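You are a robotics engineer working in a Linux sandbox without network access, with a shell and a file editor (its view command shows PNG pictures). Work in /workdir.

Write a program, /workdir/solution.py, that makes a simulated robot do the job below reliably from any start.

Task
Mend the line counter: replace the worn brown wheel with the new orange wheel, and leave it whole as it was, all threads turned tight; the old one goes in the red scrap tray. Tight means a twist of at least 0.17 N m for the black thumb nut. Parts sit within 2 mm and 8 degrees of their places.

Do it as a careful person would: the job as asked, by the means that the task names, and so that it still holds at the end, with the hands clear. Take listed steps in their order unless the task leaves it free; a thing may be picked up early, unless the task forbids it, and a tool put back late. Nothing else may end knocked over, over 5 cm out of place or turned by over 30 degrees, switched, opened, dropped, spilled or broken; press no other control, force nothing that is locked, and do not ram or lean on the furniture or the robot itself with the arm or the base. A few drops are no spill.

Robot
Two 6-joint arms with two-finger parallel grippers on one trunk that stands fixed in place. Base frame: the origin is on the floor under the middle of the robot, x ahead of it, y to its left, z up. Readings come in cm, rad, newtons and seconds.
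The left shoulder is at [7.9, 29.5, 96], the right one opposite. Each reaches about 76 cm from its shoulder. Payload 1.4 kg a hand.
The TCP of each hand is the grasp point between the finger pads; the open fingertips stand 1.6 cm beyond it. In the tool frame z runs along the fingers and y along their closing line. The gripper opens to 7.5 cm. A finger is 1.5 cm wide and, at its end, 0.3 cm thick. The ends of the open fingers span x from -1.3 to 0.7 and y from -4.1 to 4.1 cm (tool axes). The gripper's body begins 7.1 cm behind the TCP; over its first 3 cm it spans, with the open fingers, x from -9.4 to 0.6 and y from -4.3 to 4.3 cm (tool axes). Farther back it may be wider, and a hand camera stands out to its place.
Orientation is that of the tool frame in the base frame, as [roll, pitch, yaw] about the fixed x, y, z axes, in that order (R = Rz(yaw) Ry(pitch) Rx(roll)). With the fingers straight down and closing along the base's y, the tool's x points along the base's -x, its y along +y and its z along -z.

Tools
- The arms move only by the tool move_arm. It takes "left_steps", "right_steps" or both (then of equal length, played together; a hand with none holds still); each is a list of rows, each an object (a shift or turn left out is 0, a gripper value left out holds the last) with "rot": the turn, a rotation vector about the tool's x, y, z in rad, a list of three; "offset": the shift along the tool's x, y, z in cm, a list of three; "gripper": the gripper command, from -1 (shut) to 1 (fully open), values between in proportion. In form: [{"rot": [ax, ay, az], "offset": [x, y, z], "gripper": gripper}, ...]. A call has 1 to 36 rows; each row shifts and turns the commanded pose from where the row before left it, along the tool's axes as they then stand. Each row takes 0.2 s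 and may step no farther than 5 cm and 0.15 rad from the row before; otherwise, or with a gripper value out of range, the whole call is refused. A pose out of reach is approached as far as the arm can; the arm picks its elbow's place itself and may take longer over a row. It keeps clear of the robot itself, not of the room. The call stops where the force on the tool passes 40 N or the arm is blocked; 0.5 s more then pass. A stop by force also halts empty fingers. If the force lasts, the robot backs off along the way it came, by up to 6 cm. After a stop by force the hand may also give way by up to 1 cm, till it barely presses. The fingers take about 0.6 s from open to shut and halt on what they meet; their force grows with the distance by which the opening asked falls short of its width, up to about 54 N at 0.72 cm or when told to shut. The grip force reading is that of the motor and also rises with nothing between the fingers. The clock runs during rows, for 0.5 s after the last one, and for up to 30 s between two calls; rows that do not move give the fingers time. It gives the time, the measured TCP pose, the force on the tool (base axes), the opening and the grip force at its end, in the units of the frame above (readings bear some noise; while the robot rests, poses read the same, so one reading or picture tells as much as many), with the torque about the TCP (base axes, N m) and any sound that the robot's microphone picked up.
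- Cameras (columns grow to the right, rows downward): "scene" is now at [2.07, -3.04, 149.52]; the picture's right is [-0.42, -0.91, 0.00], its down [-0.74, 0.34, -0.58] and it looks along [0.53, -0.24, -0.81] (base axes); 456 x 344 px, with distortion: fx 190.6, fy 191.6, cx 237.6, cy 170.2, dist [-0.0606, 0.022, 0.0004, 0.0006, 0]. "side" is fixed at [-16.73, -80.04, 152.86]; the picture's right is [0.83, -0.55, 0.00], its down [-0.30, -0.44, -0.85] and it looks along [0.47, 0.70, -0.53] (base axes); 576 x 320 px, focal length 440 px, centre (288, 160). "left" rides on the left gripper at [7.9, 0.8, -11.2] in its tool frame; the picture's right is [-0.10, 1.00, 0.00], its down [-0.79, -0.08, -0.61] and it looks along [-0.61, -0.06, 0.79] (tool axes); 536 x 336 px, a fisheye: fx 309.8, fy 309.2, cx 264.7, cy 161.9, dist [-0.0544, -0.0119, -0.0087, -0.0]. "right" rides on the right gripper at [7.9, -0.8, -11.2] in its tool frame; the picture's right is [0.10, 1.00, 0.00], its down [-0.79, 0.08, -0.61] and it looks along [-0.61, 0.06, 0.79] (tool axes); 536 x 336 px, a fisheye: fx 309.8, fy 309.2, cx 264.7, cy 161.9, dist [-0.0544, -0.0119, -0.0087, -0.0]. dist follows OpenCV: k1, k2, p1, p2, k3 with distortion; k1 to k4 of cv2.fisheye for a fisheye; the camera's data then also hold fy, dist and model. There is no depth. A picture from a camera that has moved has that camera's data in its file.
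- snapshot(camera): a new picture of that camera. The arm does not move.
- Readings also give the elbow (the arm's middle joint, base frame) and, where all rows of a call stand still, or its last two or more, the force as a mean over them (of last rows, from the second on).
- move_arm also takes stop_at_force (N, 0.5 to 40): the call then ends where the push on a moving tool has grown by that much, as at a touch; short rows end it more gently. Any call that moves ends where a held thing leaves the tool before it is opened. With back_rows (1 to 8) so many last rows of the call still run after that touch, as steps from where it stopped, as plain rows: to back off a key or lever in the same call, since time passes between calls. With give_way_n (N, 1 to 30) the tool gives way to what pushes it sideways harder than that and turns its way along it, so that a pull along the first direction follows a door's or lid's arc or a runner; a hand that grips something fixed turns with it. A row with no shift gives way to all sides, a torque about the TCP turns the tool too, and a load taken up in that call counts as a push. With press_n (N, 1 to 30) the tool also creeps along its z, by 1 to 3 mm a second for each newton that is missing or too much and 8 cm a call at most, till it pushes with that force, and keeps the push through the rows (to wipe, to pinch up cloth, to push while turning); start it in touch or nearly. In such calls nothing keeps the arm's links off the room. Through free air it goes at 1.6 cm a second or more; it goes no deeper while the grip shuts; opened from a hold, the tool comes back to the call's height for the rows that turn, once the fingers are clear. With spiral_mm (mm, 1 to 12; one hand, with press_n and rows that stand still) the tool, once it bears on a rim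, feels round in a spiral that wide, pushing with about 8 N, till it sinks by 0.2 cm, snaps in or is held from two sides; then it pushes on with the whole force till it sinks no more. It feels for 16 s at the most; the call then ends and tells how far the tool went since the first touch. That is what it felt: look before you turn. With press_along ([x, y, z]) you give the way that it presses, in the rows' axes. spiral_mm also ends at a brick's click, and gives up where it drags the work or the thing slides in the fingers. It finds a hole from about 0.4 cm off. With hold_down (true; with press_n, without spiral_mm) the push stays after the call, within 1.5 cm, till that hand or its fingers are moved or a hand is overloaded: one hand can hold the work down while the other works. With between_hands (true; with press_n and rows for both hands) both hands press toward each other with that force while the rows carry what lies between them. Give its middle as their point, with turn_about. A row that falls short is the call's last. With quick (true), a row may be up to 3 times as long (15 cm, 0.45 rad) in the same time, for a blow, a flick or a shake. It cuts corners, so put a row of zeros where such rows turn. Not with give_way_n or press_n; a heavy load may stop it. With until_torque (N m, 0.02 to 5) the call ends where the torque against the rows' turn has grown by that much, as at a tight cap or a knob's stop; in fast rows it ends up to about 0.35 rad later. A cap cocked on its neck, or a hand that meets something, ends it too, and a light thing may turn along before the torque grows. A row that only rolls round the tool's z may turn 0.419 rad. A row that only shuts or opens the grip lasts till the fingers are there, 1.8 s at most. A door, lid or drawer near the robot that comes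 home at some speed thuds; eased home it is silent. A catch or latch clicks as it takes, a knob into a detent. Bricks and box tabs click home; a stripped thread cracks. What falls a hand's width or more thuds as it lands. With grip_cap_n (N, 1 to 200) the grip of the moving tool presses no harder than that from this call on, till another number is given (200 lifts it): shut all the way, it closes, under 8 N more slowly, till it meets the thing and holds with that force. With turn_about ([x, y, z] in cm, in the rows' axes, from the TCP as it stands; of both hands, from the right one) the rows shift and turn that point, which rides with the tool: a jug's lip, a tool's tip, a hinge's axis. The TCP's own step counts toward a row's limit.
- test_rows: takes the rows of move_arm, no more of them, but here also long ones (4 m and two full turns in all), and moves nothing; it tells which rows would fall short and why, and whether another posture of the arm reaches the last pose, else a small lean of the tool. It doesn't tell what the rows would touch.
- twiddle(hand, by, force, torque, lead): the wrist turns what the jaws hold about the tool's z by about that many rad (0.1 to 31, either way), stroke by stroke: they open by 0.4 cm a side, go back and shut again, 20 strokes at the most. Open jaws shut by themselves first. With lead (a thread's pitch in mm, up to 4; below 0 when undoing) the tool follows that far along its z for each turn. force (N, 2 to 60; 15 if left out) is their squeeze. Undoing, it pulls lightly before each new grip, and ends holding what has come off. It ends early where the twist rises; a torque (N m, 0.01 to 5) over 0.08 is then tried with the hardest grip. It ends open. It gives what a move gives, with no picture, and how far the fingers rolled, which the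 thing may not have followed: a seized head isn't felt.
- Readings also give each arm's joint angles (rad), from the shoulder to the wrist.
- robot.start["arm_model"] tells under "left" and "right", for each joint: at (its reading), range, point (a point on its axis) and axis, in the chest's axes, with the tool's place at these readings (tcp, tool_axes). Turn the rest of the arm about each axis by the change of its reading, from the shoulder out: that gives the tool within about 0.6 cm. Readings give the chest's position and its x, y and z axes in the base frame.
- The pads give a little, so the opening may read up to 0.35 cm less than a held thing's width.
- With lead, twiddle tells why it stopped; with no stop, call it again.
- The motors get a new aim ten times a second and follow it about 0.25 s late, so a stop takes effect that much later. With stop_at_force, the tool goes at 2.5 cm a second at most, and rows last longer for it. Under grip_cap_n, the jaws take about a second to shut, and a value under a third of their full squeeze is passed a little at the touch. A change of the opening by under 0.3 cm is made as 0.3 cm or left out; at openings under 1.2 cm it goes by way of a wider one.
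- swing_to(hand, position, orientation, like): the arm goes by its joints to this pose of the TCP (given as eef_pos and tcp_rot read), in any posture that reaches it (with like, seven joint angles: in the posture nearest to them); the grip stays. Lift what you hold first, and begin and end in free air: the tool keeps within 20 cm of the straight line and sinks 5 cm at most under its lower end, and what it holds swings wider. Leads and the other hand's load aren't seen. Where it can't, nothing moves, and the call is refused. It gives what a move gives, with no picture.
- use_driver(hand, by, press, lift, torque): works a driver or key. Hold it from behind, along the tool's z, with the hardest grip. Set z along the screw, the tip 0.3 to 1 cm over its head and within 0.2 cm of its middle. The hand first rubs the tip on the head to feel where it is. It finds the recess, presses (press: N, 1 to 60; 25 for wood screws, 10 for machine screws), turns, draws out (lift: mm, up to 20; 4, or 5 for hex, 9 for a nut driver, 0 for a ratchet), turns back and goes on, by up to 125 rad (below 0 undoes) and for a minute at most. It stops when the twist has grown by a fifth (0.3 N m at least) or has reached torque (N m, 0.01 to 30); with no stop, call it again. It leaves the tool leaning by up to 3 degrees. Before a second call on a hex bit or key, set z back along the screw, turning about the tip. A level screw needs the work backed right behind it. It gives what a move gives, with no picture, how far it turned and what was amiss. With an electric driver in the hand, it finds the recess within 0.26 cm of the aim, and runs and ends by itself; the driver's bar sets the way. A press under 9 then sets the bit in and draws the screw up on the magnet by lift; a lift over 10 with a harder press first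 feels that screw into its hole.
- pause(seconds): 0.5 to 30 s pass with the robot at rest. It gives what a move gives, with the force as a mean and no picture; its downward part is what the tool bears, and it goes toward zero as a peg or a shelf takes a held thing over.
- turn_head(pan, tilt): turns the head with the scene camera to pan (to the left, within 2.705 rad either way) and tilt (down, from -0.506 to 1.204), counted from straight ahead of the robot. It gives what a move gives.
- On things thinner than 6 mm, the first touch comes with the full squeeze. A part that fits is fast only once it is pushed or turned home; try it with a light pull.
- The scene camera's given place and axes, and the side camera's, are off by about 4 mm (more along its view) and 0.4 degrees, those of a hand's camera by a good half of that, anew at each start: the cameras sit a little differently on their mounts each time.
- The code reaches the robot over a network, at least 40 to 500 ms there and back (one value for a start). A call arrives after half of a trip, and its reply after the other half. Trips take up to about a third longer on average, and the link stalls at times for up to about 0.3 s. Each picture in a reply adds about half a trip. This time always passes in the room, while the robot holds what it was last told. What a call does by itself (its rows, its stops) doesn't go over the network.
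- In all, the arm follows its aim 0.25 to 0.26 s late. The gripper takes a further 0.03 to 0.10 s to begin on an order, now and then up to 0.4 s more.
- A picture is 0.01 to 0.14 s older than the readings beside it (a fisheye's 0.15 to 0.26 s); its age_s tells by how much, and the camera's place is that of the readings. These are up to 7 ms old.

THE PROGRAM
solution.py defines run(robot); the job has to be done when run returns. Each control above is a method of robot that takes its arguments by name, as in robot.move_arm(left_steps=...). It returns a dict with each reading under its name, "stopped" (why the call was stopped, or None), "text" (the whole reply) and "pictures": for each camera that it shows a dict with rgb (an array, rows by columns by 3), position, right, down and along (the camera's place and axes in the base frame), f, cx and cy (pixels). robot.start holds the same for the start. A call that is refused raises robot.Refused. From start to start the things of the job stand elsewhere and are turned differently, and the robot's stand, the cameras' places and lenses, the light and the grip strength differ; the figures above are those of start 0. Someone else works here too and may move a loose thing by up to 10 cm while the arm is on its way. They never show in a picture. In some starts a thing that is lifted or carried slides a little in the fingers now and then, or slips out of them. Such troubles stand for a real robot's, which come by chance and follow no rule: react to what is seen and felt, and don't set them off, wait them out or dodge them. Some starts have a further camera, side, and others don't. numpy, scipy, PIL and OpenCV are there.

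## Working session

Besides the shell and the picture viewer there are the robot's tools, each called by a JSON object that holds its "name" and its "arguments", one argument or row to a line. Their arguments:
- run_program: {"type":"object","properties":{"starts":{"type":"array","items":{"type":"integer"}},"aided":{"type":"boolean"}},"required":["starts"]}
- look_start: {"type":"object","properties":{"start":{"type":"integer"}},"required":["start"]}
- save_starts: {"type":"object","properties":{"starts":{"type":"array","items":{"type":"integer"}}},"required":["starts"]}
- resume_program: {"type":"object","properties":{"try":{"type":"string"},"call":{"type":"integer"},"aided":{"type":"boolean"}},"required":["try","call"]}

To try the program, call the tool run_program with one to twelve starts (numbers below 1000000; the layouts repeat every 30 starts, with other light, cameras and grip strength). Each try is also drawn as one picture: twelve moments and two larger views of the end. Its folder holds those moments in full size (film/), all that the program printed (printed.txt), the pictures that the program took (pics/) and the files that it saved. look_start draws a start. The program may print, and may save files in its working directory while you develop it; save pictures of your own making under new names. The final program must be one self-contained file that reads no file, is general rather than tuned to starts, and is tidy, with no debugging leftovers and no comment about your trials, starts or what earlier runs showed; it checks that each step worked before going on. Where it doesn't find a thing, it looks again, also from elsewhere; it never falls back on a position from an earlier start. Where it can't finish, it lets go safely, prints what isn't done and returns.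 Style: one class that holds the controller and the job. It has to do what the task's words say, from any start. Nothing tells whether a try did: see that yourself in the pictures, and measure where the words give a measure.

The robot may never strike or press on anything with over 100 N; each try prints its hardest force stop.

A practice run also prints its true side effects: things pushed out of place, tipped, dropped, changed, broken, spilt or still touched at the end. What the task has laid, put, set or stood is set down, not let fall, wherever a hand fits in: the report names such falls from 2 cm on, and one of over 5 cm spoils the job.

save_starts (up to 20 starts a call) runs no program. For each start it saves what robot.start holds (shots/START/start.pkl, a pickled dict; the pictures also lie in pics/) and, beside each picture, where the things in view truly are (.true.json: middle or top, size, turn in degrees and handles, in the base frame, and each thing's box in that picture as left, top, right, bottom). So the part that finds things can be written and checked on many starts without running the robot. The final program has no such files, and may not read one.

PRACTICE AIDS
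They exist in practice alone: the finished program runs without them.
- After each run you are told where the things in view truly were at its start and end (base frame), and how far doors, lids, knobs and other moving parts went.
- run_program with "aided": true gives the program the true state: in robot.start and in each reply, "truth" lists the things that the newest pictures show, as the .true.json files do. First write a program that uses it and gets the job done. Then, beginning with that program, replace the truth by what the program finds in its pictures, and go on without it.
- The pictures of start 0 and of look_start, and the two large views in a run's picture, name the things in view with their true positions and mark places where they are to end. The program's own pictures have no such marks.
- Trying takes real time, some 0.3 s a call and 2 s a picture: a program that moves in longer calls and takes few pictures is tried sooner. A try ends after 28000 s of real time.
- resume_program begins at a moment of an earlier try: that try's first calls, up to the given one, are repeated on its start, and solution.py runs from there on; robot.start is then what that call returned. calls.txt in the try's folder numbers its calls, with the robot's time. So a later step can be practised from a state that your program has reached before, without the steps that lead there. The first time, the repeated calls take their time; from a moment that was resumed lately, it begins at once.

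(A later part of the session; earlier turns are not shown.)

View /tmp/s.png

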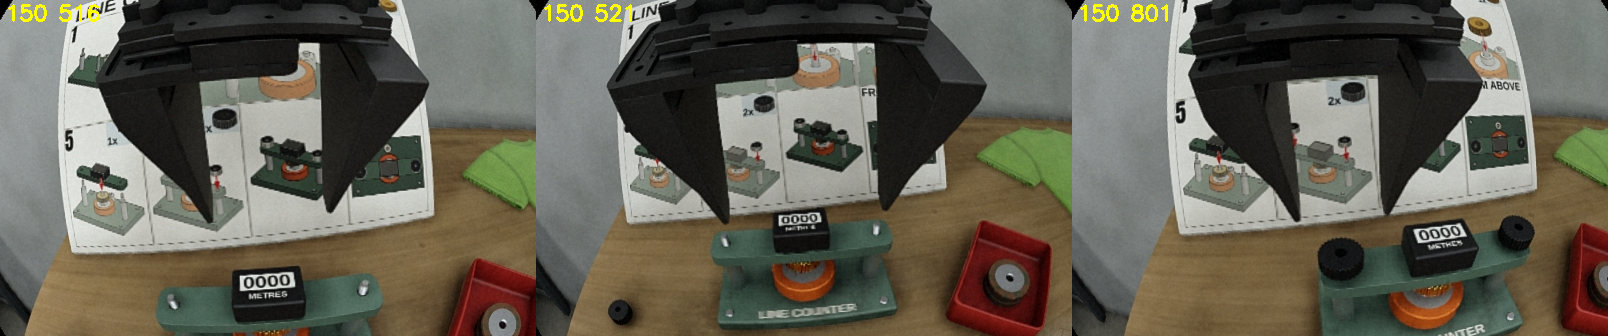

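{"name": "run_program", "arguments": {
  "starts": [152,153,155,156,157,160,163,164,165,166]
}}

```text
start 152: the program ran to its end; ended at 1253 s after 665 calls; force stops 0; side effects: none; picture: runs/041_start152/film.png
truly, at the start (base frame, cm): new orange wheel middle [55.8, 5.1, 74.8], turned 122.0 degrees; brass counter gear middle [46.5, 9.5, 78.9], turned -90.0 degrees; dial bridge middle [46.5, 9.5, 81.0], turned -90.0 degrees; black thumb nut middle [46.5, 15.3, 81.3], turned -90.0 degrees; black thumb nut middle [46.5, 3.7, 81.3], turned -90.0 degrees; worn brown wheel middle [46.5, 9.5, 76.6], turned -90.0 degrees; scrap tray top [47.1, -10.5, 74.4], turned 65.0 degrees; red scrap tray middle [47.1, -10.5, 75.5], turned 65.0 degrees; leaflet middle [72.6, 10.1, 87.3], turned -91.0 degrees
truly, at the end (base frame, cm): new orange wheel middle [46.5, 9.5, 76.6], turned 143.0 degrees; brass counter gear middle [46.5, 9.5, 78.9], turned -91.0 degrees; dial bridge middle [46.5, 9.5, 81.0], turned -90.0 degrees; black thumb nut middle [46.5, 15.3, 81.3], turned 179.0 degrees; black thumb nut middle [46.5, 3.7, 81.3], turned -122.0 degrees; worn brown wheel middle [47.3, -10.6, 75.2], turned -110.0 degrees; scrap tray top [47.1, -10.5, 74.4], turned 65.0 degrees; green t-shirt middle [54.9, -48.5, 74.2], its own corners (two of the hem, then the upper outer ends) [[28.9, -66.8, 74.2], [28.9, -30.3, 74.3], [67.6, -21.1, 74.3], [67.6, -76.0, 74.3]], the middle of its top edge [77.3, -48.5, 74.2], 100% lying open
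Done: the new wheel is in, both nuts are tight and the old wheel lies in the tray.

start 153: the program ran to its end; ended at 1125 s after 696 calls; force stops 0; side effects: none; picture: runs/041_start153/film.png
truly, at the start (base frame, cm): new orange wheel middle [37.8, 15.2, 74.8], turned -96.0 degrees; brass counter gear middle [46.5, 4.5, 78.9], turned -90.0 degrees; dial bridge middle [46.5, 4.5, 81.0], turned -90.0 degrees; black thumb nut middle [46.5, 10.3, 81.3], turned -90.0 degrees; black thumb nut middle [46.5, -1.3, 81.3], turned -90.0 degrees; worn brown wheel middle [46.5, 4.5, 76.6], turned -90.0 degrees; scrap tray top [39.4, -10.8, 74.4], turned -98.0 degrees; red scrap tray middle [39.4, -10.8, 75.5], turned -98.0 degrees; leaflet middle [65.6, 3.0, 87.3], turned -75.0 degrees
truly, at the end (base frame, cm): new orange wheel middle [46.5, 4.5, 76.6], turned -95.0 degrees; white spacer middle [46.5, 4.4, 77.9], turned -89.0 degrees; brass counter gear middle [46.5, 4.5, 78.9], turned -90.0 degrees; dial bridge middle [46.5, 4.5, 81.0], turned -90.0 degrees; black thumb nut middle [46.5, 10.3, 81.3], turned -170.0 degrees; black thumb nut middle [46.5, -1.3, 81.3], turned -67.0 degrees; worn brown wheel middle [39.3, -10.4, 75.2], turned -109.0 degrees; scrap tray top [39.4, -10.8, 74.4], turned -98.0 degrees; green t-shirt middle [54.9, -53.5, 74.2], its own corners (two of the hem, then the upper outer ends) [[28.9, -71.8, 74.2], [28.9, -35.3, 74.3], [67.6, -26.1, 74.3], [67.6, -81.0, 74.3]], the middle of its top edge [77.3, -53.5, 74.2], 100% lying open; red scrap tray middle [39.4, -10.8, 75.5], turned -98.0 degrees
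Done: the new wheel is in, both nuts are tight and the old wheel lies in the tray.

start 155: the program ran to its end; ended at 1186 s after 699 calls; force stops 0; side effects: none; picture: runs/041_start155/film.png
truly, at the start (base frame, cm): new orange wheel middle [51.4, 5.2, 74.8], turned -15.0 degrees; dial bridge middle [51.5, -10.5, 81.0], turned -90.0 degrees; black thumb nut middle [51.5, -4.7, 81.3], turned -90.0 degrees; black thumb nut middle [51.5, -16.3, 81.3], turned -90.0 degrees; worn brown wheel middle [51.5, -10.5, 76.6], turned -90.0 degrees; scrap tray top [48.3, -29.0, 74.4], turned -136.0 degrees; red scrap tray middle [48.3, -29.0, 75.5], turned -136.0 degrees
truly, at the end (base frame, cm): new orange wheel middle [51.5, -10.5, 76.6], turned -14.0 degrees; white spacer middle [51.5, -10.5, 77.9], turned -89.0 degrees; brass counter gear middle [51.5, -10.5, 78.9], turned -90.0 degrees; dial bridge middle [51.5, -10.5, 81.0], turned -90.0 degrees; black thumb nut middle [51.5, -4.7, 81.3], turned -131.0 degrees; black thumb nut middle [51.5, -16.3, 81.3], turned -23.0 degrees; worn brown wheel middle [48.0, -28.8, 75.2], turned -109.0 degrees; scrap tray top [48.3, -29.0, 74.4], turned -136.0 degrees; red scrap tray middle [48.3, -29.0, 75.5], turned -136.0 degrees
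Done: the new wheel is in, both nuts are tight and the old wheel lies in the tray.

start 156: the program ran to its end; ended at 1340 s after 819 calls; force stops 0; side effects: none; picture: runs/041_start156/film.png
truly, at the start (base frame, cm): new orange wheel middle [33.1, 10.8, 74.8], turned 26.0 degrees; dial bridge middle [47.4, 4.3, 81.0], turned -45.0 degrees; black thumb nut middle [43.3, 8.4, 81.3], turned -45.0 degrees; black thumb nut middle [51.5, 0.2, 81.3], turned -45.0 degrees; worn brown wheel middle [47.4, 4.3, 76.6], turned -45.0 degrees; scrap tray top [62.6, -9.0, 74.4], turned -142.0 degrees; leaflet middle [62.4, 18.5, 87.3], turned -44.0 degrees; red scrap tray middle [62.6, -9.0, 75.5], turned -142.0 degrees
truly, at the end (base frame, cm): new orange wheel middle [47.4, 4.3, 76.6], turned 27.0 degrees; white spacer middle [47.3, 4.2, 77.9], turned -45.0 degrees; brass counter gear middle [47.4, 4.2, 78.9], turned -46.0 degrees; dial bridge middle [47.4, 4.2, 81.0], turned -45.0 degrees; black thumb nut middle [43.3, 8.4, 81.3], turned -17.0 degrees; black thumb nut middle [51.5, 0.2, 81.3], turned -25.0 degrees; worn brown wheel middle [62.4, -9.0, 75.2], turned -45.0 degrees; scrap tray top [62.6, -9.0, 74.4], turned -142.0 degrees
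Done: the new wheel is in, both nuts are tight and the old wheel lies in the tray.

start 157: the program ran to its end; ended at 1168 s after 700 calls; force stops 0; side effects: none; picture: runs/041_start157/film.png
truly, at the start (base frame, cm): new orange wheel middle [53.9, 11.7, 74.8], turned -29.0 degrees; brass counter gear middle [46.5, -0.5, 78.9], turned -90.0 degrees; dial bridge middle [46.5, -0.5, 81.0], turned -90.0 degrees; black thumb nut middle [46.5, 5.3, 81.3], turned -90.0 degrees; black thumb nut middle [46.5, -6.3, 81.3], turned -90.0 degrees; worn brown wheel middle [46.5, -0.5, 76.6], turned -90.0 degrees; scrap tray top [39.5, -14.1, 74.4], turned -56.0 degrees; red scrap tray middle [39.5, -14.1, 75.5], turned -56.0 degrees
truly, at the end (base frame, cm): new orange wheel middle [46.5, -0.5, 76.6], turned -50.0 degrees; white spacer middle [46.5, -0.5, 77.9], turned -94.0 degrees; brass counter gear middle [46.5, -0.5, 78.9], turned -89.0 degrees; dial bridge middle [46.5, -0.5, 81.0], turned -90.0 degrees; black thumb nut middle [46.5, 5.3, 81.3], turned -111.0 degrees; black thumb nut middle [46.5, -6.3, 81.3], turned -59.0 degrees; worn brown wheel middle [39.1, -14.2, 75.2], turned -91.0 degrees; scrap tray top [39.5, -14.1, 74.4], turned -56.0 degrees; red scrap tray middle [39.5, -14.1, 75.5], turned -56.0 degrees; green t-shirt middle [54.9, -58.5, 74.2], its own corners (two of the hem, then the upper outer ends) [[28.9, -76.7, 74.2], [28.9, -40.3, 74.3], [67.6, -31.0, 74.3], [67.6, -86.0, 74.3]], the middle of its top edge [77.3, -58.5, 74.2], 100% lying open
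Done: the new wheel is in, both nuts are tight and the old wheel lies in the tray.

start 160: the program ran to its end; ended at 1173 s after 638 calls; force stops 0; side effects: none; picture: runs/041_start160/film.png
truly, at the start (base frame, cm): new orange wheel middle [32.0, 9.4, 74.8], turned -103.0 degrees; brass counter gear middle [46.5, 9.5, 78.9], turned -90.0 degrees; dial bridge middle [46.5, 9.5, 81.0], turned -90.0 degrees; black thumb nut middle [46.5, 15.3, 81.3], turned -90.0 degrees; black thumb nut middle [46.5, 3.7, 81.3], turned -90.0 degrees; worn brown wheel middle [46.5, 9.5, 76.6], turned -90.0 degrees; scrap tray top [37.3, -4.2, 74.4], turned -68.0 degrees; red scrap tray middle [37.3, -4.2, 75.5], turned -68.0 degrees
truly, at the end (base frame, cm): new orange wheel middle [46.5, 9.5, 76.6], turned -37.0 degrees; brass counter gear middle [46.5, 9.5, 78.9], turned -90.0 degrees; dial bridge middle [46.5, 9.4, 81.0], turned -90.0 degrees; black thumb nut middle [46.5, 15.3, 81.3], turned -179.0 degrees; black thumb nut middle [46.5, 3.7, 81.3], turned -77.0 degrees; worn brown wheel middle [37.8, -3.9, 75.2], turned -90.0 degrees; scrap tray top [37.3, -4.2, 74.4], turned -68.0 degrees; green t-shirt middle [54.9, -48.5, 74.2], its own corners (two of the hem, then the upper outer ends) [[28.9, -66.8, 74.2], [28.9, -30.3, 74.3], [67.6, -21.1, 74.3], [67.6, -76.0, 74.3]], the middle of its top edge [77.3, -48.5, 74.2], 100% lying open
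Done: the new wheel is in, both nuts are tight and the old wheel lies in the tray.

start 163: the program ran to its end; ended at 1265 s after 709 calls; force stops 0; side effects: none; picture: runs/041_start163/film.png
truly, at the start (base frame, cm): new orange wheel middle [44.1, 25.3, 74.8], turned -27.0 degrees; brass counter gear middle [51.5, 9.5, 78.9], turned -90.0 degrees; dial bridge middle [51.5, 9.5, 81.0], turned -90.0 degrees; black thumb nut middle [51.5, 15.3, 81.3], turned -90.0 degrees; black thumb nut middle [51.5, 3.7, 81.3], turned -90.0 degrees; worn brown wheel middle [51.5, 9.5, 76.6], turned -90.0 degrees; scrap tray top [47.8, -8.3, 74.4], turned 108.0 degrees; red scrap tray middle [47.8, -8.3, 75.5], turned 108.0 degrees
truly, at the end (base frame, cm): new orange wheel middle [51.5, 9.5, 76.6], turned -28.0 degrees; white spacer middle [51.5, 9.5, 77.9], turned -90.0 degrees; brass counter gear middle [51.5, 9.5, 78.9], turned -90.0 degrees; dial bridge middle [51.5, 9.5, 81.0], turned -90.0 degrees; black thumb nut middle [51.5, 15.3, 81.3], turned 177.0 degrees; black thumb nut middle [51.5, 3.7, 81.3], turned -57.0 degrees; worn brown wheel middle [48.1, -8.2, 75.2], turned -95.0 degrees; scrap tray top [47.9, -8.3, 74.4], turned 108.0 degrees; green t-shirt middle [59.9, -48.5, 74.2], its own corners (two of the hem, then the upper outer ends) [[33.9, -66.8, 74.2], [33.9, -30.3, 74.3], [72.6, -21.1, 74.3], [72.6, -76.0, 74.3]], the middle of its top edge [82.3, -48.5, 74.2], 100% lying open
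Done: the new wheel is in, both nuts are tight and the old wheel lies in the tray.

start 164: the program ran to its end; ended at 1308 s after 793 calls; force stops 0; side effects: none; picture: runs/041_start164/film.png
truly, at the start (base frame, cm): new orange wheel middle [41.8, 19.5, 74.8], turned 149.0 degrees; brass counter gear middle [51.5, 4.5, 78.9], turned -90.0 degrees; dial bridge middle [51.5, 4.5, 81.0], turned -90.0 degrees; black thumb nut middle [51.5, 10.3, 81.3], turned -90.0 degrees; black thumb nut middle [51.5, -1.3, 81.3], turned -90.0 degrees; worn brown wheel middle [51.5, 4.5, 76.6], turned -90.0 degrees; scrap tray top [49.6, -13.2, 74.4], turned 178.0 degrees; red scrap tray middle [49.6, -13.2, 75.5], turned 178.0 degrees
truly, at the end (base frame, cm): new orange wheel middle [51.5, 4.5, 76.6], turned 149.0 degrees; white spacer middle [51.5, 4.5, 77.9], turned -89.0 degrees; brass counter gear middle [51.5, 4.5, 78.9], turned -90.0 degrees; dial bridge middle [51.5, 4.5, 81.0], turned -90.0 degrees; black thumb nut middle [51.5, 10.3, 81.3], turned -121.0 degrees; black thumb nut middle [51.5, -1.3, 81.3], turned -66.0 degrees; worn brown wheel middle [50.0, -13.4, 75.2], turned -88.0 degrees; scrap tray top [49.8, -13.1, 74.4], turned 178.0 degrees; green t-shirt middle [59.9, -53.5, 74.2], its own corners (two of the hem, then the upper outer ends) [[33.9, -71.8, 74.2], [33.9, -35.3, 74.3], [72.6, -26.1, 74.3], [72.6, -81.0, 74.3]], the middle of its top edge [82.3, -53.5, 74.2], 100% lying open
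Trying again: the fingers missed the left nut.
Done: the new wheel is in, both nuts are tight and the old wheel lies in the tray.

start 165: the program ran to its end; ended at 1146 s after 631 calls; force stops 0; side effects: none; picture: runs/041_start165/film.png
truly, at the start (base frame, cm): new orange wheel middle [54.5, -1.1, 74.8], turned -47.0 degrees; dial bridge middle [46.5, -10.5, 81.0], turned -90.0 degrees; black thumb nut middle [46.5, -4.7, 81.3], turned -90.0 degrees; black thumb nut middle [46.5, -16.3, 81.3], turned -90.0 degrees; worn brown wheel middle [46.5, -10.5, 76.6], turned -90.0 degrees; scrap tray top [35.2, -12.9, 74.4], turned 96.0 degrees; red scrap tray middle [35.2, -12.9, 75.5], turned 96.0 degrees; leaflet middle [72.0, -12.7, 87.3], turned -93.0 degrees
truly, at the end (base frame, cm): new orange wheel middle [46.5, -10.5, 76.6], turned -47.0 degrees; white spacer middle [46.5, -10.5, 77.9], turned -89.0 degrees; brass counter gear middle [46.5, -10.5, 78.9], turned -90.0 degrees; dial bridge middle [46.5, -10.5, 81.0], turned -90.0 degrees; black thumb nut middle [46.5, -4.7, 81.3], turned -128.0 degrees; black thumb nut middle [46.5, -16.3, 81.3], turned -28.0 degrees; worn brown wheel middle [34.8, -13.3, 75.2], turned -90.0 degrees; scrap tray top [35.3, -12.9, 74.4], turned 96.0 degrees; red scrap tray middle [35.3, -12.9, 75.5], turned 96.0 degrees
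Done: the new wheel is in, both nuts are tight and the old wheel lies in the tray.

start 166: the program ran to its end; ended at 1344 s after 740 calls; force stops 0; side effects: none; picture: runs/041_start166/film.png
truly, at the start (base frame, cm): new orange wheel middle [39.9, 1.1, 74.8], turned -147.0 degrees; brass counter gear middle [51.5, 4.5, 78.9], turned -90.0 degrees; dial bridge middle [51.5, 4.5, 81.0], turned -90.0 degrees; black thumb nut middle [51.5, 10.3, 81.3], turned -90.0 degrees; black thumb nut middle [51.5, -1.3, 81.3], turned -90.0 degrees; worn brown wheel middle [51.5, 4.5, 76.6], turned -90.0 degrees; scrap tray top [45.3, -12.7, 74.4], turned -104.0 degrees; red scrap tray middle [45.3, -12.7, 75.5], turned -104.0 degrees; leaflet middle [70.2, 2.9, 87.3], turned -88.0 degrees
truly, at the end (base frame, cm): new orange wheel middle [51.5, 4.5, 76.6], turned -146.0 degrees; white spacer middle [51.5, 4.5, 77.9], turned -90.0 degrees; brass counter gear middle [51.5, 4.5, 78.9], turned -90.0 degrees; dial bridge middle [51.5, 4.4, 81.0], turned -90.0 degrees; black thumb nut middle [51.5, 10.3, 81.3], turned -77.0 degrees; black thumb nut middle [51.5, -1.3, 81.3], turned 4.0 degrees; worn brown wheel middle [45.0, -12.4, 75.2], turned -112.0 degrees; scrap tray top [45.3, -12.7, 74.4], turned -104.0 degrees; red scrap tray middle [45.3, -12.7, 75.5], turned -104.0 degrees; green t-shirt middle [59.9, -53.5, 74.2], its own corners (two of the hem, then the upper outer ends) [[33.9, -71.8, 74.2], [33.9, -35.3, 74.3], [72.6, -26.1, 74.3], [72.6, -81.0, 74.3]], the middle of its top edge [82.3, -53.5, 74.2], 100% lying open
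Done: the new wheel is in, both nuts are tight and the old wheel lies in the tray.
```

```bash
cd /workdir; for r in 040_start142 041_start166; do cmp solution.py runs/$r/solution.py && echo "same as $r"; done; grep -c -i -E "pickle|open\(|truth|dbg|harness" solution.py; grep -c '^class ' solution.py; python3 - <<'E'
import cv2,numpy as np,glob
rows=[]
for r in ('041_start152','041_start160'):
    fs=sorted(glob.glob(f'runs/{r}/pics/*.png'))
    rows.append(np.hstack([cv2.resize(cv2.rotate(cv2.imread(fs[i]),cv2.ROTATE_180),None,fx=.7,fy=.7,interpolation=cv2.INTER_AREA) for i in (-25,-22,-21,-1)]))
cv2.imwrite('/tmp/s.png',np.vstack(rows))
E
```

```text
same as 040_start142
same as 041_start166
0
1
```

View /tmp/s.png

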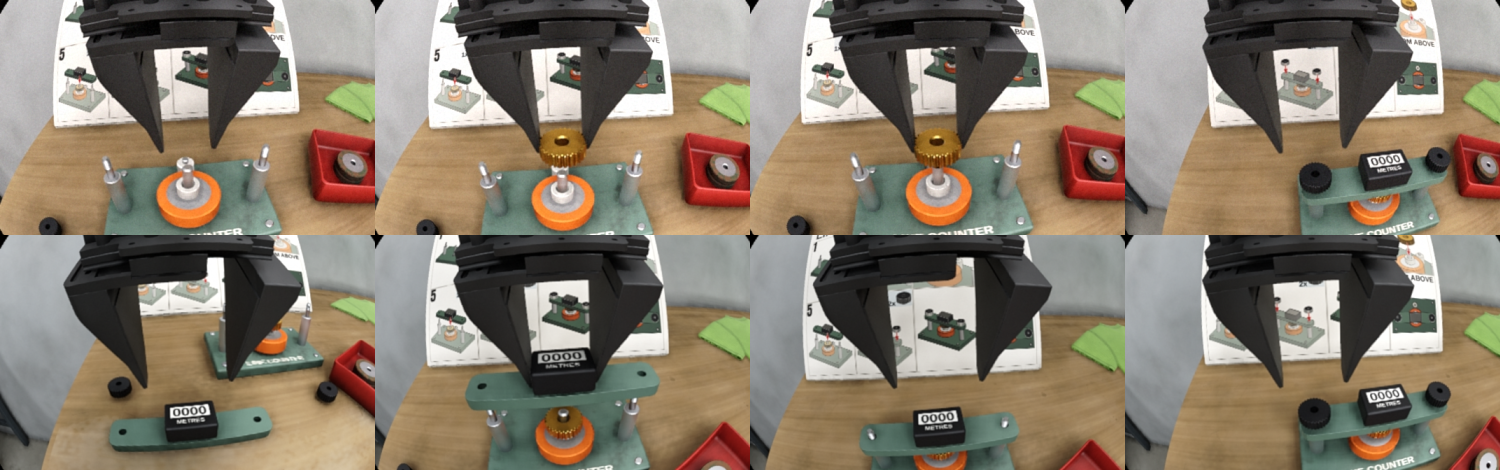

